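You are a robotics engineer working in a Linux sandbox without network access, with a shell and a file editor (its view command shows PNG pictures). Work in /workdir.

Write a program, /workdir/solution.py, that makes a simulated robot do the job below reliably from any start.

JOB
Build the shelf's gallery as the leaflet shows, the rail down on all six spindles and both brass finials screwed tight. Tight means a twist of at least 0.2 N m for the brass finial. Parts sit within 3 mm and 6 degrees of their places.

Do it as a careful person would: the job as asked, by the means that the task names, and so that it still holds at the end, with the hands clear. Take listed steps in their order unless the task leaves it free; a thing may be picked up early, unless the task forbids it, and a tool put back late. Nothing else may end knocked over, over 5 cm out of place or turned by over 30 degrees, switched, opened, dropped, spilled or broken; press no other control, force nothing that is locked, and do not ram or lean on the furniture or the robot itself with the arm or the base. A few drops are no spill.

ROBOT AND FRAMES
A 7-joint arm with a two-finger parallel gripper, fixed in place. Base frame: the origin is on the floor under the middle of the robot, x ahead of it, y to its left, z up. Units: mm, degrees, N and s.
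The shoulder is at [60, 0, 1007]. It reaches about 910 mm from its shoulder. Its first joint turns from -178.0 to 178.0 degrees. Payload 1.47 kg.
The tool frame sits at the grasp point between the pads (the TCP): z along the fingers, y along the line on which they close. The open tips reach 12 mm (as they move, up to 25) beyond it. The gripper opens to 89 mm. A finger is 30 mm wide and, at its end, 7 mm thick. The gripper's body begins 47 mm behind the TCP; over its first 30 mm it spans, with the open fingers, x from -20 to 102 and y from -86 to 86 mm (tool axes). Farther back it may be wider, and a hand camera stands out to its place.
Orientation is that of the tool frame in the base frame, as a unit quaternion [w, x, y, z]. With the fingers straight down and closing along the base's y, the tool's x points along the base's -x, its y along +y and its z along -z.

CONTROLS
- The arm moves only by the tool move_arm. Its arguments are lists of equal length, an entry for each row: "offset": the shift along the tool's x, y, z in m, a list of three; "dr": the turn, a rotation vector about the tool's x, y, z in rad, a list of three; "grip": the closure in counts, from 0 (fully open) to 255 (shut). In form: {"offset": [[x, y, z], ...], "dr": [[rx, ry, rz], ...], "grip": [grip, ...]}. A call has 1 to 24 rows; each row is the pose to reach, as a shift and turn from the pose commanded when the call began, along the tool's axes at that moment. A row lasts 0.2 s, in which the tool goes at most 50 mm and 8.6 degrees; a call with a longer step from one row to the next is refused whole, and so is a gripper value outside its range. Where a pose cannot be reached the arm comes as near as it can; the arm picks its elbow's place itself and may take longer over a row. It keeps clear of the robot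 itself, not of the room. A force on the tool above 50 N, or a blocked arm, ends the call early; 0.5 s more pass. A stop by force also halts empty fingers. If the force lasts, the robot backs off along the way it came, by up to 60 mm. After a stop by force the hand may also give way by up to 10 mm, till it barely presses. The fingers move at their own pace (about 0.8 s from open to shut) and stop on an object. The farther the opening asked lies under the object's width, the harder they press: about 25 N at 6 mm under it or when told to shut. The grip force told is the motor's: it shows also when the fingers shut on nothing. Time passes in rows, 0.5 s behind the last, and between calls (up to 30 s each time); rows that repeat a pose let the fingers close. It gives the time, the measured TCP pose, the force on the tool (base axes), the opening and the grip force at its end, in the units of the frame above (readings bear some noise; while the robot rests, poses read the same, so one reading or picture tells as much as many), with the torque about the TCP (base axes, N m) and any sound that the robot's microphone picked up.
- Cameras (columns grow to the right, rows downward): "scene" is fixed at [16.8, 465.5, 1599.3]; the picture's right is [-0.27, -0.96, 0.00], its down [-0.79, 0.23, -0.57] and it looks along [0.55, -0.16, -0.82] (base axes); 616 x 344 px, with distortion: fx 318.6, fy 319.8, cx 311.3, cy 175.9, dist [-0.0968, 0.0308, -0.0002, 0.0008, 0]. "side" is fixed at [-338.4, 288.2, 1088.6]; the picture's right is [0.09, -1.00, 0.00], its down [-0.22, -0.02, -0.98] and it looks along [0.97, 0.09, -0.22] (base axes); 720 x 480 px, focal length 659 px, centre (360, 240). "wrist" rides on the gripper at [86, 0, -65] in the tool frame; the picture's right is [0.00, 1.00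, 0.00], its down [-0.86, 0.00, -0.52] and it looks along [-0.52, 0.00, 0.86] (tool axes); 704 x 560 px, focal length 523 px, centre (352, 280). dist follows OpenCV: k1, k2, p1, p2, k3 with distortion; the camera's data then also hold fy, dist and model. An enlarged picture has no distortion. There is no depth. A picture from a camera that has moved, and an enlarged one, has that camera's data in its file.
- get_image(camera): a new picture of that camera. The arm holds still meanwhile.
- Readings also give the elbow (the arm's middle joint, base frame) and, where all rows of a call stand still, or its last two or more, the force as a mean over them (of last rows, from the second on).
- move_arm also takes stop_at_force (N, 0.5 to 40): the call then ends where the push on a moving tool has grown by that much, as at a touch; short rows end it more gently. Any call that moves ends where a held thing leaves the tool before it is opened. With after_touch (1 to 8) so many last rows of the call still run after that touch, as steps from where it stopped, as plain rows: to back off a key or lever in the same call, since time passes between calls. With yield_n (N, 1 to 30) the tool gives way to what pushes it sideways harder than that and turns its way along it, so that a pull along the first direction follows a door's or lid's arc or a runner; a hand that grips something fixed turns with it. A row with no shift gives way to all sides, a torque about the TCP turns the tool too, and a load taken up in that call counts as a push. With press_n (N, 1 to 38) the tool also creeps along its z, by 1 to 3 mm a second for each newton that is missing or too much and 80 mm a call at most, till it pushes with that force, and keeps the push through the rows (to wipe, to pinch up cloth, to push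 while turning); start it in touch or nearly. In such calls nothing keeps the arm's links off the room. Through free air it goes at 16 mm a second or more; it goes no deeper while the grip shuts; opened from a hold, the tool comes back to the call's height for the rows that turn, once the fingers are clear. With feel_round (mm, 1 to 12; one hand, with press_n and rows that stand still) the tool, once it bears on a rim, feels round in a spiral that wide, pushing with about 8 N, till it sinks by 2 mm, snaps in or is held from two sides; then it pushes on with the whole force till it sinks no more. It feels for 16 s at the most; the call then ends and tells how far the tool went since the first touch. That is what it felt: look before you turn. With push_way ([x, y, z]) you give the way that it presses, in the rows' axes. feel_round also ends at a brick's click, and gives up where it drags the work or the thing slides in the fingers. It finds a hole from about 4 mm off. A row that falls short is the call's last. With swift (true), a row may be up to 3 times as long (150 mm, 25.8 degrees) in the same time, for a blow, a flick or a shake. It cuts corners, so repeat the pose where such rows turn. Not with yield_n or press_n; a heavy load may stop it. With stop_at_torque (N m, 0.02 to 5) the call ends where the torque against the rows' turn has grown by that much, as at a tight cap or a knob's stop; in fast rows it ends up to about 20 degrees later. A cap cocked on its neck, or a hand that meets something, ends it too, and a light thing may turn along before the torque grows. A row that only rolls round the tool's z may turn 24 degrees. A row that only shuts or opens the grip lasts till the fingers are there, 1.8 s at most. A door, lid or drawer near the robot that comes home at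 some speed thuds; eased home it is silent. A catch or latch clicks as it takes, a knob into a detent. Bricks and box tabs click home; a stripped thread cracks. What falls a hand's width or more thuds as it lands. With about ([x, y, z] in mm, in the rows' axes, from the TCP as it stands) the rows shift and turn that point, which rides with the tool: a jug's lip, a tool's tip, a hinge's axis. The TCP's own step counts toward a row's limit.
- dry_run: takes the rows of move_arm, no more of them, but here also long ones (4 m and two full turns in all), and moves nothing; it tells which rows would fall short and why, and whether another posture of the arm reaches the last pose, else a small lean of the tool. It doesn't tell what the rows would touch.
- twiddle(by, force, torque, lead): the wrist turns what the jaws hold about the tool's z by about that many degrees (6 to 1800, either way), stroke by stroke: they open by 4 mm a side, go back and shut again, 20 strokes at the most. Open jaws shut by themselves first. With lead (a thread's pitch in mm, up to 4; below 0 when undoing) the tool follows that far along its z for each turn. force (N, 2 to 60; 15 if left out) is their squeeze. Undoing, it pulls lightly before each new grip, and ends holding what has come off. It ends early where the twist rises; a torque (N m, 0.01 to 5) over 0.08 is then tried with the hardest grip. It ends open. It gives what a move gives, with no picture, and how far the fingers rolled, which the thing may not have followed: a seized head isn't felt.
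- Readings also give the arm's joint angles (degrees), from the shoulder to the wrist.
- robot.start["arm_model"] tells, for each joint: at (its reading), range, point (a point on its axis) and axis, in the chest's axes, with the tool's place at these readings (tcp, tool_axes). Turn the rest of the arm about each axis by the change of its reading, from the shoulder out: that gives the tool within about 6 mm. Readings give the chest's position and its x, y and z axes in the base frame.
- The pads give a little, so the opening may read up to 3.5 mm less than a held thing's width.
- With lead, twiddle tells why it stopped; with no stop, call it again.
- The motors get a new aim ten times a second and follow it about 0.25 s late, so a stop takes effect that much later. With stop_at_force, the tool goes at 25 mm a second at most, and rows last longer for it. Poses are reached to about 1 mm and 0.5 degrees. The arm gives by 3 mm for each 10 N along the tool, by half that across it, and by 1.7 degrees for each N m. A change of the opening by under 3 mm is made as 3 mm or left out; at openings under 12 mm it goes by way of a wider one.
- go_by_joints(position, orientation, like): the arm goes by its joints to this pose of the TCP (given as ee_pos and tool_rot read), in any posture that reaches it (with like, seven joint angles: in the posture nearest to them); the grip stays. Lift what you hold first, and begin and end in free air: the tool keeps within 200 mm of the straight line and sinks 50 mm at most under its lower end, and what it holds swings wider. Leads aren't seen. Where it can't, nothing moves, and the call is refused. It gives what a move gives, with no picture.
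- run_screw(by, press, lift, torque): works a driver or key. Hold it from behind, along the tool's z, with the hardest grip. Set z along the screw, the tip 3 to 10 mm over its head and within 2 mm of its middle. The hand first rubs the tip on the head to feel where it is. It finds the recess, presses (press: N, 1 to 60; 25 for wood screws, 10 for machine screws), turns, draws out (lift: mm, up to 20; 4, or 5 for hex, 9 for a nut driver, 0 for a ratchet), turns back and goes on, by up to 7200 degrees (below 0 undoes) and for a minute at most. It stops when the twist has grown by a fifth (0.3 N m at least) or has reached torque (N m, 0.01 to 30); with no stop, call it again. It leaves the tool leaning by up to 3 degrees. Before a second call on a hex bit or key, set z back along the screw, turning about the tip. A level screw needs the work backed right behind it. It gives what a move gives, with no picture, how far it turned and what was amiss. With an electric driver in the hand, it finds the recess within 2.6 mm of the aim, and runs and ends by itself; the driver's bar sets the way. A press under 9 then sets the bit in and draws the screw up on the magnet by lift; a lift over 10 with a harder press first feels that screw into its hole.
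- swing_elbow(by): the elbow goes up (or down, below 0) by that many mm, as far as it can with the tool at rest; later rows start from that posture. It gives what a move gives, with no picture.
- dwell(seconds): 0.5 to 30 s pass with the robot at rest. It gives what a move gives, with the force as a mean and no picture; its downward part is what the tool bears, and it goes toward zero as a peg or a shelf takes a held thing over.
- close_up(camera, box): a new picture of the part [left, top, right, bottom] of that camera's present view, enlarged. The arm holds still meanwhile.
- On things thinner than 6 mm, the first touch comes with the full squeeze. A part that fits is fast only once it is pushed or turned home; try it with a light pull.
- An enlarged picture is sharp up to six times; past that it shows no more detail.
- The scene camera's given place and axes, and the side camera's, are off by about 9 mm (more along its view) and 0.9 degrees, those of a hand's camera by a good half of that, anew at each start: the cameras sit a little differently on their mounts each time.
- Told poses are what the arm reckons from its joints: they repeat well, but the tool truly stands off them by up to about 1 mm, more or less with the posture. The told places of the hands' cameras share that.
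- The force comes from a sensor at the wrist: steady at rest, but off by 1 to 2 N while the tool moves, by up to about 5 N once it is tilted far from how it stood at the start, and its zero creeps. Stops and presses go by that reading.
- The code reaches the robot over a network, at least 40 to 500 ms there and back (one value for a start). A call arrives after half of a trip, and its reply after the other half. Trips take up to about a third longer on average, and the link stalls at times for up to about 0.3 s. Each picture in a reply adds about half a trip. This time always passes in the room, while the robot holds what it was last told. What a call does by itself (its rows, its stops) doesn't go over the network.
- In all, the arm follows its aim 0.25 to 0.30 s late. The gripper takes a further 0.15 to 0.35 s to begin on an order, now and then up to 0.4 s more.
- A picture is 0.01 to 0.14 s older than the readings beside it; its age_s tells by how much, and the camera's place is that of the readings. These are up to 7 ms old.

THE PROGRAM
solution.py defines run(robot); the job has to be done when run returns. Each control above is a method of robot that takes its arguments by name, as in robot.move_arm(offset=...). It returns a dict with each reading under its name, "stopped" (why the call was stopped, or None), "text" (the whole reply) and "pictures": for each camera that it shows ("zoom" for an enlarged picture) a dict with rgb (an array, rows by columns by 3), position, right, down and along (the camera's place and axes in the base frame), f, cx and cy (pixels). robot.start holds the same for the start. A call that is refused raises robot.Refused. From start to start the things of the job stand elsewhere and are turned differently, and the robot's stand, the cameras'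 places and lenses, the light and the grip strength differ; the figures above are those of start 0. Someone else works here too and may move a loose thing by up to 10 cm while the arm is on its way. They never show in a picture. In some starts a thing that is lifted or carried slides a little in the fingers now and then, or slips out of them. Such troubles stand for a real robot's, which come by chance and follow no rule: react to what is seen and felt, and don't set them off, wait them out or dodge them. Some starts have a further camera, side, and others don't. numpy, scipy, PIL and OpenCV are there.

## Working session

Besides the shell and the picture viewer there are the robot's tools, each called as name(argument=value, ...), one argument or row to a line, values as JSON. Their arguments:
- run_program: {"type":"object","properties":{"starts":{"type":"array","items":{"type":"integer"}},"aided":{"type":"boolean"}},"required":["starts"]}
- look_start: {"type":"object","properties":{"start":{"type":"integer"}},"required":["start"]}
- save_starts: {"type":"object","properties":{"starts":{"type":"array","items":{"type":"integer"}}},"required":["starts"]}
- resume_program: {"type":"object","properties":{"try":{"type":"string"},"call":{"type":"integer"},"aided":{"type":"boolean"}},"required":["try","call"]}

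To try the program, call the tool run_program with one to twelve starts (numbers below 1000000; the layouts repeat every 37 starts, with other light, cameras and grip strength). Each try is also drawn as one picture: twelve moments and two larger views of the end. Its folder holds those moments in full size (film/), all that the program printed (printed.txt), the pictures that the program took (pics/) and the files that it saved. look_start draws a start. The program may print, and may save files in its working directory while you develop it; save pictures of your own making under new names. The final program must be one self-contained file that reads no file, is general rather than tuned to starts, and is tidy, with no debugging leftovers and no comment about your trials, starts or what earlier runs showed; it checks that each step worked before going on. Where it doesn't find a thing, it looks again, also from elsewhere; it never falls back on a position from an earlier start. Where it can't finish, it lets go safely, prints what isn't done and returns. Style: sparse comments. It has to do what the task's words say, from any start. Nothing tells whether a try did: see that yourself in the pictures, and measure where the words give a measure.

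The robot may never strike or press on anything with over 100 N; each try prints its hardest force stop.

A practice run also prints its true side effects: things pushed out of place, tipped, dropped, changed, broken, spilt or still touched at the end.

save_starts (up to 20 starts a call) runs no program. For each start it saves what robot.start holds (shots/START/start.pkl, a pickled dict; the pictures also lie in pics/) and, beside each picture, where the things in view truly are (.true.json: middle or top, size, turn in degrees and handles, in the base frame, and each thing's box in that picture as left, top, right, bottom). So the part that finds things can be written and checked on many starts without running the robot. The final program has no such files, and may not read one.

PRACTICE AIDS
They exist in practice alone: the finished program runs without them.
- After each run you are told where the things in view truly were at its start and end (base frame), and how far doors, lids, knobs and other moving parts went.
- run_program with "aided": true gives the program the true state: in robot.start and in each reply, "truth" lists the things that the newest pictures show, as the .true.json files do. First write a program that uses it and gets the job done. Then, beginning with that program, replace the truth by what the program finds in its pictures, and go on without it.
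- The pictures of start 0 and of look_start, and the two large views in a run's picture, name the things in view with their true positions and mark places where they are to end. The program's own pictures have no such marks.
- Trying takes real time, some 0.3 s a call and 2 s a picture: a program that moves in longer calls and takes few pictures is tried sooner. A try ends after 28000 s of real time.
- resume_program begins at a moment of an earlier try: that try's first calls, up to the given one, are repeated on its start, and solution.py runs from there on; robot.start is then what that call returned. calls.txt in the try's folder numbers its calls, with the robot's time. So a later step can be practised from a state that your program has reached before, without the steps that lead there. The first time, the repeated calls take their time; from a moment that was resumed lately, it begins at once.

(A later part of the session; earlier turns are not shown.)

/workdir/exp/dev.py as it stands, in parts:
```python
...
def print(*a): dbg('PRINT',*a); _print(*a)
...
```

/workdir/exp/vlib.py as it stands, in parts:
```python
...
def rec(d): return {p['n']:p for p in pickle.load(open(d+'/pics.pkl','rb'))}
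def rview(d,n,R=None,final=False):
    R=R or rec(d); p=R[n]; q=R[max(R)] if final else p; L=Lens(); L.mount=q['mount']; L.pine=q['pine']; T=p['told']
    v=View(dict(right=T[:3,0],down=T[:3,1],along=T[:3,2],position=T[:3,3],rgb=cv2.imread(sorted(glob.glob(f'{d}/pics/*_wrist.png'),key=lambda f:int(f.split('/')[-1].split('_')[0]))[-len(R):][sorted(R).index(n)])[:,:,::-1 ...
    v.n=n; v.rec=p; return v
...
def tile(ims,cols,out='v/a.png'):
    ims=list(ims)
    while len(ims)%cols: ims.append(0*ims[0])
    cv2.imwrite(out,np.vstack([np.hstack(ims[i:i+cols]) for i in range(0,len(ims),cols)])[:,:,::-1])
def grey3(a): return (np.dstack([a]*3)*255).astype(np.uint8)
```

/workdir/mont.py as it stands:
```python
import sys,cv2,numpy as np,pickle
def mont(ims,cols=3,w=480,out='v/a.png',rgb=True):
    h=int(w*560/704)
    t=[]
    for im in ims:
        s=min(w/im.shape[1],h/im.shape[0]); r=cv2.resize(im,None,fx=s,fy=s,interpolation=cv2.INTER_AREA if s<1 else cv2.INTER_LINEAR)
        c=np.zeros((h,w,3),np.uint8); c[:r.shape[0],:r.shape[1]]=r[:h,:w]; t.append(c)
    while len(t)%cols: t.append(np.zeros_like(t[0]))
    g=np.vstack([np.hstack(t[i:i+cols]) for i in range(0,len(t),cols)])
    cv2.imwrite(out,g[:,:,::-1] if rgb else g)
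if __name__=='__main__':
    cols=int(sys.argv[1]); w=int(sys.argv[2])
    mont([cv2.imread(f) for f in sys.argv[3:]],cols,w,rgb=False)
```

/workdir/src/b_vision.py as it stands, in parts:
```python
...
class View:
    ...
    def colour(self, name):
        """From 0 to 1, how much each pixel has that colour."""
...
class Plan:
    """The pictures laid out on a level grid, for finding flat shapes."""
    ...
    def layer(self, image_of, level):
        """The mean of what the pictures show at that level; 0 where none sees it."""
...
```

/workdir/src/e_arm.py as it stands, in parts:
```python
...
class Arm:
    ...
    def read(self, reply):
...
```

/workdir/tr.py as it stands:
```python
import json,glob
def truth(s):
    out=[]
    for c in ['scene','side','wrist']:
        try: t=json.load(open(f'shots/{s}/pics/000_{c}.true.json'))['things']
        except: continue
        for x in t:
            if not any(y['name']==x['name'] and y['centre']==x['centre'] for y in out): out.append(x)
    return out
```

run_program(
  starts=[128,18,130,20,21,22,25,26,138,28,50,42],
  aided=true,
)

```text
start 128: the program ran to its end; ended at 1086 s after 422 calls; force stops 0; side effects: none; picture: runs/034_start128/film.png
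truly, at the start (base frame, mm): pine shelf board middle [537.0, 465.0, 791.0], turned -53.0 degrees; white gallery spindle middle [174.0, 586.0, 787.0], turned -45.0 degrees; green gallery spindle middle [224.0, 537.0, 787.0], turned -45.0 degrees; white gallery spindle middle [216.0, 629.0, 787.0], turned -45.0 degrees; gallery post middle [194.0, 716.0, 768.0], turned 86.0 degrees; white gallery spindle middle [668.0, 188.0, 787.0], turned -64.0 degrees; green gallery spindle middle [698.0, 125.0, 787.0], turned -64.0 degrees; white gallery spindle middle [722.0, 214.0, 787.0], turned -64.0 degrees; gallery post middle [652.0, 119.0, 777.0], turned -141.0 degrees; gallery rail middle [390.0, 321.0, 763.0], turned -50.0 degrees; brass finial middle [233.0, 749.0, 752.0], turned -61.0 degrees; brass finial middle [836.0, 176.0, 761.0], turned -160.0 degrees; rail board middle [390.0, 321.0, 748.0], turned -50.0 degrees
truly, at the end (base frame, mm): pine shelf board middle [535.0, 465.0, 791.0], turned -53.0 degrees; white gallery spindle middle [490.0, 465.0, 790.0], turned -53.0 degrees; green gallery spindle middle [460.0, 507.0, 790.0], turned -67.0 degrees; white gallery spindle middle [429.0, 549.0, 790.0], turned -52.0 degrees; gallery post middle [398.0, 590.0, 790.0], turned 64.0 degrees; white gallery spindle middle [522.0, 424.0, 790.0], turned 13.0 degrees; green gallery spindle middle [554.0, 382.0, 790.0], turned -41.0 degrees; white gallery spindle middle [584.0, 339.0, 790.0], turned 10.0 degrees; gallery post middle [616.0, 299.0, 790.0], turned -136.0 degrees; gallery rail middle [506.0, 444.0, 825.0], turned -53.0 degrees; brass finial middle [397.0, 590.0, 847.0], turned 68.0 degrees; brass finial middle [616.0, 298.0, 847.0], turned -52.0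 degrees; rail board middle [390.0, 321.0, 748.0], turned -50.0 degrees; baluster board middle [733.0, 180.0, 749.0], turned -64.0 degrees; shelf leaflet middle [765.0, 603.0, 873.0], turned -34.0 degrees
looking again: the arm was stopped: the held thing left the tool; the commanded pose is now the measured one
the gallery is built

start 18: the program ran to its end; ended at 1042 s after 392 calls; force stops 0; side effects: none; picture: runs/034_start18/film.png
truly, at the start (base frame, mm): pine shelf board middle [552.0, 387.0, 791.0], turned -47.0 degrees; white gallery spindle middle [221.0, 607.0, 787.0], turned -45.0 degrees; green gallery spindle middle [270.0, 557.0, 787.0], turned -45.0 degrees; white gallery spindle middle [263.0, 649.0, 787.0], turned -45.0 degrees; gallery post middle [361.0, 681.0, 777.0], turned 133.0 degrees; white gallery spindle middle [713.0, 140.0, 787.0], turned -41.0 degrees; green gallery spindle middle [766.0, 94.0, 787.0], turned -41.0 degrees; white gallery spindle middle [752.0, 186.0, 787.0], turned -41.0 degrees; gallery post middle [791.0, 255.0, 777.0], turned -117.0 degrees; gallery rail middle [489.0, 285.0, 763.0], turned -49.0 degrees; brass finial middle [207.0, 511.0, 752.0], turned 179.0 degrees; brass finial middle [663.0, 57.0, 752.0], turned 179.0 degrees; rail board middle [437.0, 328.0, 748.0], turned -47.0 degrees
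truly, at the end (base frame, mm): pine shelf board middle [550.0, 387.0, 791.0], turned -48.0 degrees; white gallery spindle middle [506.0, 383.0, 790.0], turned -78.0 degrees; green gallery spindle middle [471.0, 422.0, 790.0], turned -78.0 degrees; white gallery spindle middle [437.0, 461.0, 790.0], turned -63.0 degrees; gallery post middle [402.0, 499.0, 790.0], turned 125.0 degrees; white gallery spindle middle [611.0, 268.0, 790.0], turned -27.0 degrees; green gallery spindle middle [576.0, 306.0, 790.0], turned -28.0 degrees; white gallery spindle middle [541.0, 344.0, 790.0], turned -13.0 degrees; gallery post middle [646.0, 229.0, 790.0], turned -105.0 degrees; gallery rail middle [524.0, 363.0, 825.0], turned -48.0 degrees; brass finial middle [402.0, 498.0, 847.0], turned 49.0 degrees; brass finial middle [646.0, 228.0, 847.0], turned -10.0 degrees; baluster board middle [775.0, 159.0, 749.0], turned -41.0 degrees; rail board middle [437.0, 328.0, 748.0], turned -47.0 degrees
looking again: the post has moved
the gallery is built

start 130: the program ran to its end; ended at 1107 s after 454 calls; force stops 0; side effects: none; picture: runs/034_start130/film.png
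truly, at the start (base frame, mm): pine shelf board middle [442.0, 373.0, 791.0], turned -44.0 degrees; white gallery spindle middle [161.0, 643.0, 787.0], turned -47.0 degrees; green gallery spindle middle [210.0, 592.0, 787.0], turned -47.0 degrees; white gallery spindle middle [205.0, 684.0, 787.0], turned -47.0 degrees; gallery post middle [154.0, 592.0, 777.0], turned 115.0 degrees; white gallery spindle middle [572.0, 89.0, 787.0], turned -41.0 degrees; green gallery spindle middle [625.0, 43.0, 787.0], turned -41.0 degrees; white gallery spindle middle [612.0, 134.0, 787.0], turned -41.0 degrees; gallery post middle [677.0, 150.0, 777.0], turned -47.0 degrees; gallery rail middle [399.0, 261.0, 746.0], turned -50.0 degrees; brass finial middle [216.0, 521.0, 754.0], turned -35.0 degrees; brass finial middle [766.0, 188.0, 752.0], turned -67.0 degrees; rail board middle [326.0, 275.0, 748.0], turned -50.0 degrees; spindle board middle [225.0, 655.0, 749.0], turned -47.0 degrees
truly, at the end (base frame, mm): pine shelf board middle [443.0, 369.0, 791.0], turned -44.0 degrees; white gallery spindle middle [325.0, 433.0, 790.0], turned -45.0 degrees; green gallery spindle middle [363.0, 397.0, 790.0], turned -76.0 degrees; white gallery spindle middle [400.0, 361.0, 790.0], turned -76.0 degrees; gallery post middle [288.0, 469.0, 790.0], turned 101.0 degrees; white gallery spindle middle [437.0, 325.0, 790.0], turned -9.0 degrees; green gallery spindle middle [475.0, 289.0, 790.0], turned -12.0 degrees; white gallery spindle middle [512.0, 253.0, 790.0], turned -40.0 degrees; gallery post middle [549.0, 217.0, 790.0], turned -37.0 degrees; gallery rail middle [418.0, 344.0, 825.0], turned -44.0 degrees; brass finial middle [287.0, 469.0, 847.0], turned 106.0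 degrees; brass finial middle [550.0, 217.0, 847.0], turned 96.0 degrees; baluster board middle [635.0, 107.0, 749.0], turned -41.0 degrees; rail board middle [326.0, 274.0, 748.0], turned -50.0 degrees; shelf leaflet middle [625.0, 545.0, 873.0], turned -60.0 degrees
the gallery is built

start 20: the program ran to its end; ended at 965 s after 352 calls; force stops 0; side effects: none; picture: runs/034_start20/film.png
truly, at the start (base frame, mm): pine shelf board middle [474.0, 458.0, 791.0], turned -40.0 degrees; white gallery spindle middle [125.0, 696.0, 787.0], turned -79.0 degrees; green gallery spindle middle [139.0, 627.0, 787.0], turned -79.0 degrees; white gallery spindle middle [184.0, 708.0, 787.0], turned -79.0 degrees; gallery post middle [257.0, 690.0, 777.0], turned 25.0 degrees; white gallery spindle middle [607.0, 156.0, 787.0], turned -62.0 degrees; green gallery spindle middle [641.0, 95.0, 787.0], turned -62.0 degrees; white gallery spindle middle [660.0, 185.0, 787.0], turned -62.0 degrees; gallery post middle [668.0, 135.0, 777.0], turned 14.0 degrees; gallery rail middle [354.0, 341.0, 760.0], turned -59.0 degrees; brass finial middle [205.0, 634.0, 761.0], turned 173.0 degrees; brass finial middle [529.0, 36.0, 752.0], turned 24.0 degrees; rail board middle [313.0, 351.0, 748.0], turned -45.0 degrees; baluster board middle [672.0, 152.0, 749.0], turned -62.0 degrees
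truly, at the end (base frame, mm): pine shelf board middle [475.0, 455.0, 791.0], turned -39.0 degrees; white gallery spindle middle [433.0, 444.0, 790.0], turned -117.0 degrees; green gallery spindle middle [392.0, 476.0, 790.0], turned -117.0 degrees; white gallery spindle middle [352.0, 509.0, 790.0], turned -88.0 degrees; gallery post middle [311.0, 543.0, 790.0], turned 16.0 degrees; white gallery spindle middle [554.0, 345.0, 790.0], turned -55.0 degrees; green gallery spindle middle [513.0, 378.0, 790.0], turned -40.0 degrees; white gallery spindle middle [474.0, 411.0, 790.0], turned -25.0 degrees; gallery post middle [594.0, 312.0, 790.0], turned 34.0 degrees; gallery rail middle [453.0, 428.0, 825.0], turned -39.0 degrees; brass finial middle [312.0, 543.0, 847.0], turned 67.0 degrees; brass finial middle [594.0, 313.0, 847.0], turned -37.0 degrees; rail board middle [313.0, 351.0, 748.0], turned -45.0 degrees; shelf leaflet middle [616.0, 649.0, 873.0], turned -57.0 degrees; baluster board middle [672.0, 152.0, 749.0], turned -61.0 degrees
the gallery is built

start 21: the program ran to its end; ended at 1129 s after 396 calls; force stops 0; side effects: none; picture: runs/034_start21/film.png
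truly, at the start (base frame, mm): pine shelf board middle [490.0, 364.0, 791.0], turned -46.0 degrees; white gallery spindle middle [162.0, 523.0, 787.0], turned -45.0 degrees; green gallery spindle middle [212.0, 474.0, 787.0], turned -45.0 degrees; white gallery spindle middle [205.0, 566.0, 787.0], turned -45.0 degrees; gallery post middle [85.0, 484.0, 768.0], turned -170.0 degrees; white gallery spindle middle [615.0, 71.0, 787.0], turned -45.0 degrees; green gallery spindle middle [665.0, 22.0, 787.0], turned -45.0 degrees; white gallery spindle middle [658.0, 114.0, 787.0], turned -45.0 degrees; gallery post middle [823.0, 92.0, 768.0], turned 70.0 degrees; gallery rail middle [437.0, 156.0, 763.0], turned 137.0 degrees; brass finial middle [335.0, 597.0, 754.0], turned -23.0 degrees; brass finial middle [746.0, -14.0, 752.0], turned 150.0 degrees; rail board middle [392.0, 184.0, 748.0], turned -51.0 degrees; baluster board middle [679.0, 85.0, 749.0], turned -45.0 degrees
truly, at the end (base frame, mm): pine shelf board middle [488.0, 359.0, 791.0], turned -47.0 degrees; white gallery spindle middle [445.0, 353.0, 790.0], turned -76.0 degrees; green gallery spindle middle [409.0, 391.0, 790.0], turned -77.0 degrees; white gallery spindle middle [374.0, 429.0, 790.0], turned -46.0 degrees; gallery post middle [338.0, 466.0, 790.0], turned 161.0 degrees; white gallery spindle middle [552.0, 240.0, 790.0], turned -31.0 degrees; green gallery spindle middle [516.0, 278.0, 790.0], turned -16.0 degrees; white gallery spindle middle [481.0, 316.0, 790.0], turned -16.0 degrees; gallery post middle [588.0, 202.0, 790.0], turned 96.0 degrees; gallery rail middle [463.0, 335.0, 825.0], turned 133.0 degrees; brass finial middle [337.0, 467.0, 847.0], turned 77.0 degrees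; brass finial middle [588.0, 203.0, 847.0], turned 158.0 degrees; spindle board middle [227.0, 543.0, 749.0], turned -44.0 degrees; shelf leaflet middle [648.0, 495.0, 873.0], turned -48.0 degrees; rail board middle [392.0, 184.0, 748.0], turned -51.0 degrees
the gallery is built

start 22: the program ran to its end; ended at 1012 s after 347 calls; force stops 0; side effects: none; picture: runs/034_start22/film.png
truly, at the start (base frame, mm): pine shelf board middle [454.0, 382.0, 791.0], turned -46.0 degrees; white gallery spindle middle [91.0, 523.0, 787.0], turned -44.0 degrees; green gallery spindle middle [141.0, 474.0, 787.0], turned -44.0 degrees; white gallery spindle middle [133.0, 566.0, 787.0], turned -44.0 degrees; gallery post middle [202.0, 629.0, 777.0], turned -165.0 degrees; white gallery spindle middle [556.0, 92.0, 787.0], turned -46.0 degrees; green gallery spindle middle [604.0, 42.0, 787.0], turned -46.0 degrees; white gallery spindle middle [599.0, 134.0, 787.0], turned -46.0 degrees; gallery post middle [704.0, 233.0, 768.0], turned 22.0 degrees; gallery rail middle [325.0, 283.0, 763.0], turned -44.0 degrees; brass finial middle [188.0, 530.0, 761.0], turned 136.0 degrees; brass finial middle [773.0, 174.0, 752.0], turned 22.0 degrees; rail board middle [362.0, 257.0, 748.0], turned -35.0 degrees; baluster board middle [619.0, 105.0, 749.0], turned -46.0 degrees
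truly, at the end (base frame, mm): pine shelf board middle [452.0, 382.0, 791.0], turned -46.0 degrees; white gallery spindle middle [409.0, 377.0, 790.0], turned -90.0 degrees; green gallery spindle middle [373.0, 414.0, 790.0], turned -61.0 degrees; white gallery spindle middle [337.0, 452.0, 790.0], turned -60.0 degrees; gallery post middle [301.0, 489.0, 790.0], turned 170.0 degrees; white gallery spindle middle [518.0, 265.0, 790.0], turned -47.0 degrees; green gallery spindle middle [482.0, 302.0, 790.0], turned -16.0 degrees; white gallery spindle middle [445.0, 340.0, 790.0], turned -17.0 degrees; gallery post middle [553.0, 227.0, 790.0], turned 38.0 degrees; gallery rail middle [427.0, 358.0, 825.0], turned -46.0 degrees; brass finial middle [300.0, 488.0, 847.0], turned -42.0 degrees; brass finial middle [554.0, 227.0, 847.0], turned 89.0 degrees; baluster board middle [619.0, 105.0, 749.0], turned -46.0 degrees; rail board middle [362.0, 257.0, 748.0], turned -35.0 degrees; shelf leaflet middle [638.0, 556.0, 873.0], turned -31.0 degrees
the gallery is built

start 25: the program ran to its end; ended at 1177 s after 405 calls; force stops 0; side effects: none; picture: runs/034_start25/film.png
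truly, at the start (base frame, mm): pine shelf board middle [405.0, 341.0, 791.0], turned -45.0 degrees; white gallery spindle middle [92.0, 523.0, 787.0], turned -45.0 degrees; green gallery spindle middle [141.0, 474.0, 787.0], turned -45.0 degrees; white gallery spindle middle [134.0, 566.0, 787.0], turned -45.0 degrees; gallery post middle [237.0, 642.0, 751.0], turned -48.0 degrees; white gallery spindle middle [506.0, 10.0, 787.0], turned -53.0 degrees; green gallery spindle middle [547.0, -46.0, 787.0], turned -53.0 degrees; white gallery spindle middle [554.0, 46.0, 787.0], turned -53.0 degrees; gallery post middle [661.0, 216.0, 768.0], turned -39.0 degrees; gallery rail middle [281.0, 220.0, 763.0], turned -37.0 degrees; brass finial middle [13.0, 538.0, 752.0], turned 147.0 degrees; brass finial middle [629.0, 78.0, 761.0], turned -169.0 degrees; rail board middle [281.0, 220.0, 748.0], turned -37.0 degrees; baluster board middle [571.0, 15.0, 749.0], turned -53.0 degrees
truly, at the end (base frame, mm): pine shelf board middle [401.0, 340.0, 791.0], turned -45.0 degrees; white gallery spindle middle [358.0, 335.0, 790.0], turned -91.0 degrees; green gallery spindle middle [321.0, 372.0, 790.0], turned -60.0 degrees; white gallery spindle middle [285.0, 409.0, 790.0], turned -61.0 degrees; gallery post middle [248.0, 446.0, 790.0], turned -128.0 degrees; white gallery spindle middle [468.0, 223.0, 790.0], turned -39.0 degrees; green gallery spindle middle [431.0, 260.0, 790.0], turned -24.0 degrees; white gallery spindle middle [395.0, 297.0, 790.0], turned 1.0 degrees; gallery post middle [504.0, 186.0, 790.0], turned -25.0 degrees; gallery rail middle [377.0, 315.0, 825.0], turned -46.0 degrees; brass finial middle [249.0, 445.0, 847.0], turned -23.0 degrees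; brass finial middle [504.0, 186.0, 847.0], turned 137.0 degrees; baluster board middle [571.0, 14.0, 749.0], turned -53.0 degrees; rail board middle [281.0, 220.0, 748.0], turned -37.0 degrees; shelf leaflet middle [487.0, 582.0, 873.0], turned -37.0 degrees
the gallery is built

start 26: the program ran to its end; ended at 1046 s after 381 calls; force stops 0; side effects: none; picture: runs/034_start26/film.png
truly, at the start (base frame, mm): pine shelf board middle [500.0, 362.0, 791.0], turned -45.0 degrees; white gallery spindle middle [200.0, 635.0, 787.0], turned -66.0 degrees; green gallery spindle middle [228.0, 571.0, 787.0], turned -66.0 degrees; white gallery spindle middle [255.0, 659.0, 787.0], turned -66.0 degrees; gallery post middle [152.0, 439.0, 768.0], turned -162.0 degrees; white gallery spindle middle [615.0, 71.0, 787.0], turned -45.0 degrees; green gallery spindle middle [665.0, 22.0, 787.0], turned -45.0 degrees; white gallery spindle middle [658.0, 114.0, 787.0], turned -45.0 degrees; gallery post middle [838.0, 106.0, 768.0], turned 95.0 degrees; gallery rail middle [344.0, 211.0, 761.0], turned 119.0 degrees; brass finial middle [283.0, 507.0, 752.0], turned -15.0 degrees; brass finial middle [565.0, 28.0, 752.0], turned 151.0 degrees; spindle board middle [265.0, 625.0, 749.0], turned -66.0 degrees; rail board middle [406.0, 186.0, 748.0], turned -49.0 degrees
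truly, at the end (base frame, mm): pine shelf board middle [501.0, 359.0, 791.0], turned -45.0 degrees; white gallery spindle middle [458.0, 352.0, 790.0], turned -96.0 degrees; green gallery spindle middle [422.0, 390.0, 790.0], turned -94.0 degrees; white gallery spindle middle [385.0, 427.0, 790.0], turned -79.0 degrees; gallery post middle [349.0, 464.0, 790.0], turned 171.0 degrees; white gallery spindle middle [566.0, 241.0, 790.0], turned -31.0 degrees; green gallery spindle middle [531.0, 278.0, 790.0], turned -15.0 degrees; white gallery spindle middle [495.0, 315.0, 790.0], turned -31.0 degrees; gallery post middle [604.0, 204.0, 790.0], turned 124.0 degrees; gallery rail middle [476.0, 334.0, 825.0], turned 135.0 degrees; brass finial middle [348.0, 464.0, 847.0], turned -90.0 degrees; brass finial middle [603.0, 204.0, 847.0], turned -113.0 degrees; spindle board middle [265.0, 625.0, 749.0], turned -66.0 degrees; rail board middle [406.0, 186.0, 748.0], turned -49.0 degrees; shelf leaflet middle [708.0, 499.0, 873.0], turned -61.0 degrees
the gallery is built

start 138: the program ran to its end; ended at 911 s after 347 calls; force stops 0; side effects: none; picture: runs/034_start138/film.png
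truly, at the start (base frame, mm): pine shelf board middle [461.0, 324.0, 791.0], turned -49.0 degrees; white gallery spindle middle [173.0, 611.0, 787.0], turned -59.0 degrees; green gallery spindle middle [209.0, 551.0, 787.0], turned -59.0 degrees; white gallery spindle middle [225.0, 642.0, 787.0], turned -59.0 degrees; gallery post middle [303.0, 629.0, 777.0], turned -80.0 degrees; white gallery spindle middle [719.0, 84.0, 787.0], turned -12.0 degrees; green gallery spindle middle [787.0, 70.0, 787.0], turned -12.0 degrees; white gallery spindle middle [731.0, 143.0, 787.0], turned -12.0 degrees; gallery post middle [607.0, -34.0, 768.0], turned 76.0 degrees; gallery rail middle [277.0, 321.0, 761.0], turned -43.0 degrees; brass finial middle [64.0, 495.0, 752.0], turned -125.0 degrees; brass finial middle [540.0, 54.0, 752.0], turned 76.0 degrees; rail board middle [369.0, 218.0, 748.0], turned -46.0 degrees; spindle board middle [239.0, 609.0, 749.0], turned -59.0 degrees
truly, at the end (base frame, mm): pine shelf board middle [459.0, 318.0, 791.0], turned -49.0 degrees; white gallery spindle middle [416.0, 315.0, 790.0], turned -94.0 degrees; green gallery spindle middle [382.0, 354.0, 790.0], turned -93.0 degrees; white gallery spindle middle [347.0, 393.0, 790.0], turned -78.0 degrees; gallery post middle [314.0, 433.0, 790.0], turned -102.0 degrees; white gallery spindle middle [450.0, 276.0, 790.0], turned 28.0 degrees; green gallery spindle middle [483.0, 236.0, 790.0], turned 14.0 degrees; white gallery spindle middle [517.0, 197.0, 790.0], turned 0.0 degrees; gallery post middle [551.0, 158.0, 790.0], turned 77.0 degrees; gallery rail middle [432.0, 296.0, 825.0], turned -49.0 degrees; brass finial middle [313.0, 433.0, 847.0], turned -51.0 degrees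; brass finial middle [551.0, 158.0, 847.0], turned 51.0 degrees; spindle board middle [239.0, 609.0, 749.0], turned -59.0 degrees; rail board middle [369.0, 218.0, 748.0], turned -46.0 degrees; shelf leaflet middle [656.0, 598.0, 873.0], turned -43.0 degrees
the gallery is built

start 28: the program ran to its end; ended at 936 s after 356 calls; force stops 0; side effects: none; picture: runs/034_start28/film.png
truly, at the start (base frame, mm): pine shelf board middle [444.0, 427.0, 791.0], turned -39.0 degrees; white gallery spindle middle [138.0, 633.0, 787.0], turned -45.0 degrees; green gallery spindle middle [188.0, 583.0, 787.0], turned -45.0 degrees; white gallery spindle middle [181.0, 675.0, 787.0], turned -45.0 degrees; gallery post middle [270.0, 717.0, 777.0], turned -170.0 degrees; white gallery spindle middle [631.0, 214.0, 787.0], turned -49.0 degrees; green gallery spindle middle [678.0, 161.0, 787.0], turned -49.0 degrees; white gallery spindle middle [677.0, 253.0, 787.0], turned -49.0 degrees; gallery post middle [751.0, 260.0, 777.0], turned -149.0 degrees; gallery rail middle [342.0, 297.0, 763.0], turned -49.0 degrees; brass finial middle [92.0, 557.0, 752.0], turned 159.0 degrees; brass finial middle [525.0, 109.0, 752.0], turned -162.0 degrees; rail board middle [342.0, 297.0, 748.0], turned -49.0 degrees
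truly, at the end (base frame, mm): pine shelf board middle [440.0, 428.0, 791.0], turned -38.0 degrees; white gallery spindle middle [316.0, 481.0, 790.0], turned -54.0 degrees; green gallery spindle middle [357.0, 449.0, 790.0], turned -69.0 degrees; white gallery spindle middle [397.0, 416.0, 790.0], turned -68.0 degrees; gallery post middle [276.0, 513.0, 790.0], turned 178.0 degrees; white gallery spindle middle [519.0, 319.0, 790.0], turned -42.0 degrees; green gallery spindle middle [479.0, 351.0, 790.0], turned -28.0 degrees; white gallery spindle middle [439.0, 384.0, 790.0], turned -13.0 degrees; gallery post middle [560.0, 287.0, 790.0], turned -120.0 degrees; gallery rail middle [418.0, 400.0, 825.0], turned -39.0 degrees; brass finial middle [276.0, 514.0, 847.0], turned 42.0 degrees; brass finial middle [561.0, 287.0, 847.0], turned -18.0 degrees; baluster board middle [696.0, 224.0, 749.0], turned -49.0 degrees; rail board middle [342.0, 297.0, 748.0], turned -49.0 degrees; shelf leaflet middle [615.0, 636.0, 873.0], turned -33.0 degrees
the gallery is built

start 50: the program ran to its end; ended at 1220 s after 440 calls; force stops 0; side effects: none; picture: runs/034_start50/film.png
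truly, at the start (base frame, mm): pine shelf board middle [414.0, 420.0, 791.0], turned -46.0 degrees; white gallery spindle middle [76.0, 595.0, 787.0], turned -48.0 degrees; green gallery spindle middle [123.0, 543.0, 787.0], turned -48.0 degrees; white gallery spindle middle [121.0, 635.0, 787.0], turned -48.0 degrees; gallery post middle [240.0, 701.0, 768.0], turned -79.0 degrees; white gallery spindle middle [662.0, 219.0, 787.0], turned -35.0 degrees; green gallery spindle middle [720.0, 179.0, 787.0], turned -35.0 degrees; white gallery spindle middle [696.0, 268.0, 787.0], turned -35.0 degrees; gallery post middle [542.0, 175.0, 768.0], turned -91.0 degrees; gallery rail middle [320.0, 314.0, 763.0], turned -45.0 degrees; brass finial middle [278.0, 754.0, 752.0], turned -37.0 degrees; brass finial middle [679.0, 84.0, 752.0], turned 0.0 degrees; rail board middle [320.0, 314.0, 748.0], turned -45.0 degrees; baluster board middle [722.0, 244.0, 749.0], turned -35.0 degrees
truly, at the end (base frame, mm): pine shelf board middle [411.0, 419.0, 791.0], turned -47.0 degrees; white gallery spindle middle [368.0, 413.0, 790.0], turned -77.0 degrees; green gallery spindle middle [332.0, 451.0, 790.0], turned -78.0 degrees; white gallery spindle middle [297.0, 489.0, 790.0], turned -64.0 degrees; gallery post middle [261.0, 527.0, 790.0], turned -99.0 degrees; white gallery spindle middle [475.0, 301.0, 790.0], turned -34.0 degrees; green gallery spindle middle [440.0, 338.0, 790.0], turned -3.0 degrees; white gallery spindle middle [404.0, 376.0, 790.0], turned -22.0 degrees; gallery post middle [511.0, 263.0, 790.0], turned -84.0 degrees; gallery rail middle [386.0, 395.0, 825.0], turned -47.0 degrees; brass finial middle [261.0, 527.0, 847.0], turned 101.0 degrees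; brass finial middle [511.0, 263.0, 847.0], turned 149.0 degrees; baluster board middle [722.0, 244.0, 749.0], turned -35.0 degrees; rail board middle [320.0, 314.0, 748.0], turned -45.0 degrees; shelf leaflet middle [674.0, 626.0, 873.0], turned -43.0 degrees
looking again: the arm was stopped: the held thing left the tool; the commanded pose is now the measured one
the gallery is built

start 42: the program ran to its end; ended at 904 s after 468 calls; force stops 0; side effects: none; picture: runs/034_start42/film.png
truly, at the start (base frame, mm): pine shelf board middle [471.0, 345.0, 791.0], turned -46.0 degrees; white gallery spindle middle [95.0, 512.0, 787.0], turned -54.0 degrees; green gallery spindle middle [136.0, 456.0, 787.0], turned -54.0 degrees; white gallery spindle middle [143.0, 548.0, 787.0], turned -54.0 degrees; gallery post middle [227.0, 582.0, 777.0], turned -143.0 degrees; white gallery spindle middle [603.0, 81.0, 787.0], turned -50.0 degrees; green gallery spindle middle [648.0, 28.0, 787.0], turned -50.0 degrees; white gallery spindle middle [648.0, 120.0, 787.0], turned -50.0 degrees; gallery post middle [839.0, 113.0, 768.0], turned 97.0 degrees; gallery rail middle [325.0, 253.0, 761.0], turned -62.0 degrees; brass finial middle [177.0, 653.0, 754.0], turned 137.0 degrees; brass finial middle [734.0, 127.0, 761.0], turned -118.0 degrees; spindle board middle [160.0, 516.0, 749.0], turned -54.0 degrees; rail board middle [372.0, 227.0, 748.0], turned -42.0 degrees
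truly, at the end (base frame, mm): pine shelf board middle [467.0, 344.0, 791.0], turned -46.0 degrees; white gallery spindle middle [424.0, 338.0, 790.0], turned -97.0 degrees; green gallery spindle middle [387.0, 376.0, 790.0], turned -91.0 degrees; white gallery spindle middle [351.0, 413.0, 790.0], turned -58.0 degrees; gallery post middle [315.0, 451.0, 790.0], turned -158.0 degrees; white gallery spindle middle [532.0, 227.0, 790.0], turned -52.0 degrees; green gallery spindle middle [648.0, 28.0, 787.0], turned -50.0 degrees; white gallery spindle middle [460.0, 301.0, 790.0], turned -38.0 degrees; gallery post middle [839.0, 113.0, 768.0], turned 97.0 degrees; gallery rail middle [325.0, 253.0, 761.0], turned -62.0 degrees; brass finial middle [177.0, 653.0, 754.0], turned 137.0 degrees; brass finial middle [738.0, 124.0, 761.0], turned -35.0 degrees; spindle board middle [161.0, 516.0, 749.0], turned -54.0 degrees; rail board middle [372.0, 227.0, 748.0], turned -42.0 degrees
looking again: a green spindle is missing
looking again: a green spindle is missing
looking again: a green spindle is missing
looking again: a green spindle is missing
looking again: a green spindle is missing
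looking again: a green spindle is missing
looking again: a green spindle is missing
not done: green spindle 6 is not in its place; post 8 is not in its place; the rail is not down; finial 1 is not tight; finial 2 is not tight
```

```bash
cd /workdir && ./sm 034; W=420 ./lg 034_start42 | grep -n "take_stock\|PRINT\|inspect\|hover" | head -40
```

```text
== 034_start128 END calls 421 pics 111 real 1368 cpu 117 rods:2 press:4 feel:0 restage:3 astray:0 high:149
21:the arm was stopped: the held thing left the tool|324:the gallery is built|
== 034_start130 END calls 454 pics 122 real 1419 cpu 129 rods:3 press:4 feel:0 restage:4 astray:0 high:218
358:the gallery is built|
== 034_start138 END calls 347 pics 93 real 1186 cpu 85 rods:1 press:2 feel:0 restage:2 astray:0 high:124
274:the gallery is built|
== 034_start18 END calls 391 pics 105 real 1342 cpu 126 rods:1 press:6 feel:0 restage:2 astray:0 high:124
130:the post has moved|291:the gallery is built|
== 034_start20 END calls 352 pics 93 real 1268 cpu 99 rods:1 press:5 feel:0 restage:2 astray:0 high:124
277:the gallery is built|
== 034_start21 END calls 396 pics 101 real 1366 cpu 101 rods:1 press:6 feel:0 restage:4 astray:0 high:124
320:the gallery is built|
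== 034_start22 END calls 347 pics 93 real 1307 cpu 99 rods:1 press:2 feel:0 restage:2 astray:0 high:124
274:the gallery is built|
== 034_start25 END calls 403 pics 102 real 1596 cpu 138 rods:1 press:5 feel:2 restage:4 astray:0 high:124
341:the gallery is built|
== 034_start26 END calls 379 pics 100 real 1228 cpu 88 rods:1 press:4 feel:0 restage:3 astray:0 high:124
304:the gallery is built|
== 034_start28 END calls 356 pics 94 real 1230 cpu 93 rods:1 press:2 feel:0 restage:2 astray:0 high:124
274:the gallery is built|
== 034_start42 END calls 466 pics 190 real 1090 cpu 325 rods:0 press:6 feel:1 restage:0 astray:0 high:124
153:a green spindle is missing|168:a green spindle is missing|182:a green spindle is missing|196:a green spindle is missing|210:a green spindle is missing|224:a green spindle is missing|238:a green spindle is missing|240:not done: green spindle 6 is not in its place; post 8 is not in its place; the rail is not down; finial 1 |
== 034_start50 END calls 439 pics 115 real 1681 cpu 157 rods:5 press:10 feel:1 restage:4 astray:1 high:124
305:the arm was stopped: the held thing left the tool|360:the gallery is built|
3:< take_stock None table 739.8 rail T[325.9 253.1 760.1] z[ 0.05 -0.03  1.  ] boards 2 leaflet True parts green spindle@[136.9 455.6 787.6]/0 post@[228.3 581.9 778.3]/1 finial@[177.2 651.7 750.7]/143 white spindle@[144.4 547.4 788.1]/0 white spindle@[649.1 119.9 788.2]/1 white spindle@[ 96.  512.  788.5]/1 white spindle@[603.3  81.1 788.2]/0 113s
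8:< take_stock None table 739.8 rail T[325.8 253.1 760.8] z[ 0.06 -0.03  1.  ] boards 2 leaflet True parts green spindle@[136.9 455.3 787.3]/1 post@[227.6 582.  777.3]/0 finial@[176.9 651.7 751.1]/143 white spindle@[144.3 547.1 787.7]/0 white spindle@[649.  119.9 787.8]/0 white spindle@[ 95.7 511.6 788.9]/0 white spindle@[603.3  80.6 788.4]/0 62s
17:< inspect_rail None T[326.3 253.5 760.6] z[ 0.03 -0.04  1.  ] 25s
23:< take_stock None table 739.8 rail T[326.  252.9 760.1] z[ 0.05 -0.03  1.  ] boards 2 leaflet True parts green spindle@[137.1 455.4 787.9]/0 post@[228.2 582.2 777.4]/0 finial@[177.  652.1 750.6]/142 white spindle@[ 95.9 512.  788.4]/0 white spindle@[144.5 547.4 788.3]/0 white spindle@[649.3 119.6 787.3]/0 white spindle@[603.5  80.7 787.7]/0 55s
25:< inspect green spindle@[137.  455.4 787.2]/0 share 0.80 d [-0.01 -0.01 -0.03] r [-0.01  0.01 -0.  ] [95, 97] 15s
28:hover fit share 0.86 d [ 0.25 -0.11 -0.64] r [0.12 0.12 0.  ] [101]
50:< inspect white spindle@[144.6 547.6 787.8]/0 share 0.87 d [0.01 0.01 0.01] r [ 0.02  0.02 -0.  ] [124, 126] 8s
53:hover fit share 0.95 d [ 0.17  0.03 -0.12] r [-0.4  0.1  0. ] [130]
69:< inspect white spindle@[ 96.4 512.  787.3]/0 share 0.86 d [-0.01  0.01 -0.03] r [ 0.01  0.02 -0.  ] [147, 149] 5s
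72:hover fit share 0.98 d [0.05 0.39 0.88] r [-0.42  0.07  0.  ] [153]
89:< inspect white spindle@[603.3  81.  787.2]/0 share 0.89 d [ 0.01 -0.01 -0.03] r [ 0.02  0.02 -0.  ] [174, 176] 4s
92:hover fit share 0.79 d [ 0.29 -0.11  0.17] r [-0.07  0.29  0.  ] [180]
108:< inspect white spindle@[649.4 120.  787.4]/0 share 0.84 d [ 0.    0.01 -0.03] r [ 0.03 -0.03 -0.  ] [197, 199] 8s
111:hover fit share 0.84 d [0.69 0.23 0.8 ] r [-0.03  0.27  0.  ] [203]
127:< inspect post@[228.3 582.3 777.4]/0 share 0.84 d [-0.01 -0.    0.01] r [ 0.   -0.01 -0.  ] [220, 222] 11s
130:hover fit share 0.92 d [ 0.18 -0.26 -0.27] r [0.24 0.03 0.  ] [226]
146:PRINT looking again: a green spindle is missing
153:< take_stock None table 739.8 rail T[325.8 253.  760.9] z[ 0.06 -0.03  1.  ] boards 2 leaflet True parts finial@[177.  651.9 750.9]/143 17s
158:< take_stock None table 739.8 rail T[325.7 252.7 760. ] z[ 0.07 -0.02  1.  ] boards 2 leaflet True parts finial@[177.2 651.8 751.2]/142 20s
161:PRINT looking again: a green spindle is missing
167:< take_stock None table 739.8 rail T[318.4 266.9 761.1] z[ 0.06 -0.03  1.  ] boards 2 leaflet True parts finial@[177.1 651.7 751.3]/143 23s
172:< take_stock None table 739.8 rail T[326.  253.  760.1] z[ 0.07 -0.02  1.  ] boards 2 leaflet True parts finial@[177.  651.8 751.4]/142 21s
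175:PRINT looking again: a green spindle is missing
181:< take_stock None table 739.8 rail T[326.2 253.1 760.7] z[ 0.05 -0.04  1.  ] boards 2 leaflet True parts finial@[176.9 651.6 751.4]/143 white spindle@[ 74.7 772.4 789.5]/10 16s
186:< take_stock None table 739.8 rail T[325.9 253.1 760.6] z[ 0.05 -0.03  1.  ] boards 2 leaflet True parts white spindle@[ 74.7 772.4 789.5]/10 finial@[176.8 651.6 751. ]/142 18s
189:PRINT looking again: a green spindle is missing
195:< take_stock None table 739.8 rail T[325.7 252.8 758.5] z[ 0.03 -0.04  1.  ] boards 2 leaflet True parts white spindle@[ 74.7 772.4 789.5]/10 finial@[177.  651.5 752.1]/142 11s
200:< take_stock None table 739.8 rail T[325.8 252.9 760.5] z[-0.08  0.01 -1.  ] boards 2 leaflet True parts finial@[177.  651.8 751.4]/143 21s
203:PRINT looking again: a green spindle is missing
209:< take_stock None table 739.8 rail T[326.1 253.  760.2] z[ 0.06 -0.03  1.  ] boards 2 leaflet True parts finial@[177.2 651.7 751. ]/143 14s
214:< take_stock None table 739.8 rail T[325.8 252.8 760. ] z[-0.07  0.02 -1.  ] boards 2 leaflet True parts finial@[177.1 651.6 751.3]/142 21s
217:PRINT looking again: a green spindle is missing
223:< take_stock None table 739.8 rail T[325.8 253.4 760. ] z[ 0.04 -0.04  1.  ] boards 2 leaflet True parts finial@[176.9 652.1 752.3]/143 16s
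228:< take_stock None table 739.8 rail T[326.1 253.1 760.5] z[ 0.05 -0.03  1.  ] boards 2 leaflet True parts finial@[177.  651.8 751.5]/142 17s
231:PRINT looking again: a green spindle is missing
233:PRINT not done: green spindle 6 is not in its place; post 8 is not in its place; the rail is not down; finial 1 is not tight; finial 2 is not tight
```

```bash
cd /workdir && sed -n 255,400p src/f_find.py; cat > exp/t1.py <<'E'
exec(open('exp/vlib.py').read())
d='runs/034_start42'; R=rec(d); ns=sorted(R)
print(ns[:30], R[ns[-1]]['top'], np.exp(R[ns[-1]]['pine']))
k=[i for i,n in enumerate(ns) if R[n]['top'] is not None][0]
views=[rview(d,n,R,True) for n in ns[k-14:k-5]]
plan=Plan(views,740)
rgb=np.dstack([plan.layer(lambda v:v.rgb[...,c].astype(np.float32),740) for c in range(3)]).astype(np.uint8)
top=R[ns[-1]]['top']; cv2.polylines(rgb,[((top-plan.middle[:2])/plan.CELL+plan.n).astype(np.int32)],True,(255,0,255))
tile([rgb,grey3(plan.layer(lambda v:v.colour('brown'),740)),grey3(plan.layer(lambda v:v.colour('grey'),740)),grey3(plan.layer(lambda v:v.colour('green'),740))],2)
E
python3 exp/t1.py
```

```text
    shrink = scale / view.scale(P)
    shapes = [(view.project(apply(pose(R, P), p)) - view.project(P)) * shrink + size for p in kind.rough]
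    inside = paint((2 * size + 1,) * 2, shapes)
    band = cv2.dilate(inside, np.ones((7, 7), np.uint8)) - cv2.dilate(inside, np.ones((3, 3), np.uint8))
    return inside.astype(np.float32), band.astype(np.float32)


def guesses(tint):
    """The ways in which a part of that colour may rest: kind, turn and height of its middle above the support."""
    for kind in (WHITE, GREEN, POST, FINIAL):
        if kind.tint == tint:
            yield kind, np.eye(3), -kind.foot + (10 if kind in (WHITE, GREEN) else 0)
            for tilt in kind.tilts:
                for deg in range(0, 180, 15) if kind.reversible else range(0, 360, 30):
                    yield kind, turn(UP, deg) @ turn([0, 1, 0], tilt), kind.resting_height(tilt)


def best_guesses(layers, tint, around, reach, table):
    """The parts of that colour near a point that explain most of the pictures, and how well they do."""
    scale, size = 0.7, 32
    half = size + int((reach + 30) * scale)
    span = np.arange(-reach, reach + 1, 1.5)
    grid = box(span, span, (0, BOARD_HEIGHT, SHELF_HEIGHT)).reshape(len(span), -1, 3) + [around[0], around[1], table]
    patches = []
    for view, (evidence, own, unknown) in layers.items():
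        if view.inside(view.project(around), -20 * view.scale(around)):
            shrink = scale / view.scale(around)
            M = np.column_stack([np.eye(2) * shrink, half - view.project(around) * shrink])
            evidence, own, unknown = (cv2.warpAffine(a, M, (2 * half + 1,) * 2) for a in (evidence, own, unknown))
            patches.append((view, M, (evidence * unknown, own * unknown, unknown)))
    found = []
    for kind, R, height in guesses(tint) if patches else ():
        score = seen = whole = 0
        for view, M, (evidence, own, known) in patches:
            inside, band = templates(view, kind, R, np.array([around[0], around[1], table + 5 + height]), scale, size)
            uv = view.project(grid + height * UP) @ M[:, :2].T + M[:, 2] - size
            gain, spill, area = (cv2.matchTemplate(a, b, cv2.TM_CCORR) for a, b in ((evidence, inside), (own, band), (known, inside)))
            score = score + sample(gain - 0.8 * spill * area / band.sum(), uv)
            seen, whole = seen + sample(area, uv), max(whole, inside.sum())
        if kind.pegged and R[2, 2] == 1:
            score = score * (grid[..., 2] == table + BOARD_HEIGHT)
        i = np.unravel_index(np.argmax(score), grid.shape[:2])
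        found.append((score[i], Part(kind, pose(R, grid[i] + height * UP)), score[i] / max(seen[i], whole)))
    found.sort(key=lambda f: -f[0])
    return [(part, quality) for score, part, quality in found[:8] if score > 0.7 * found[0][0] and quality > 0.15]


def identify(views, layers, tint, around, table, space):
    """The part of that colour near a point, or None."""
    options = best_guesses(layers, tint, around, 40, table)
    options = options and best_guesses(layers, tint, options[0][0].centre, 10, table)
    fits = [(*fit_part(views, part, (4, 2, 1.2), space=space), quality) for part, quality in options]
    fits = [(share + 0.3 * quality, part) for part, share, quality in fits
            if share > (0.38 if tint == 'brass' else 0.5) + 1.2 * max(0, 0.35 - quality)]
    return max(fits, key=lambda f: f[0])[1] if fits else None


def find_parts(views, known, table, top, space=None):
    """The loose turned parts in the pictures; known lists the pose and pieces of what isn't one."""
    unknown = {view: view.free.astype(np.float32) for view in views}

    def explain(T, pieces, margin):
        for view in views:
            unknown[view] *= 1 - cv2.dilate(silhouette(view, T, pieces), np.ones((int(2 * margin * view.scale(T[:3, 3])) | 1,) * 2, np.uint8))

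    for T, pieces in known:
        explain(T, pieces, 3)
    parts = []
    for tint in ('green', 'brass', 'white'):
        seeds, layers = [], {}
        for view in views:
            own = view.colour(tint)
            other = np.max([view.colour(t) for t in ('green', 'brass', 'white') if t != tint], 0)
            layers[view] = (2 * own - 1 + other * (1 - own), own, unknown[view])
            scale = view.scale(view.on_level(view.centre, table + 35))
            own = cv2.resize(own * unknown[view], None, fx=0.5 / scale, fy=0.5 / scale, interpolation=cv2.INTER_AREA)
            blob = cv2.GaussianBlur(own, (0, 0), 2.2) - cv2.GaussianBlur(own, (0, 0), 8)
            for v, u in np.argwhere((blob > 0.25) & (blob == cv2.dilate(blob, np.ones((7, 7), np.uint8)))):
                seeds.append((blob[v, u], view, (np.array([u, v]) + 0.5) * 2 * scale - 0.5))
        failed = []
        for _, view, uv in sorted(seeds, key=lambda seed: -seed[0]):
            around = view.on_level(uv, table + (15 if tint == 'brass' else 35))
            while lookup(unknown[view], uv) and within(top, around) > -25 and not any(norm(around - P) < 15 for P in failed):
                part = identify(views, layers, tint, around, table, space)
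                if part and within(top, part.centre) > -5 and all(norm(part.centre - p.centre) > 10 for p in parts):
                    parts.append(part)
                    explain(part.pose, part.kind.rough, 2)
                else:
                    failed.append(around)
    return parts
[3, 5, 7, 9, 11, 13, 15, 17, 19, 21, 23, 25, 27, 29, 31, 33, 35, 37, 39, 41, 43, 45, 47, 49, 51, 53, 55, 57, 59, 61] [[-118.33  586.08]
 [ 507.92  -40.17]
 [ 924.17  376.08]
 [ 297.92 1002.33]] [162.16 124.81  83.39]
```

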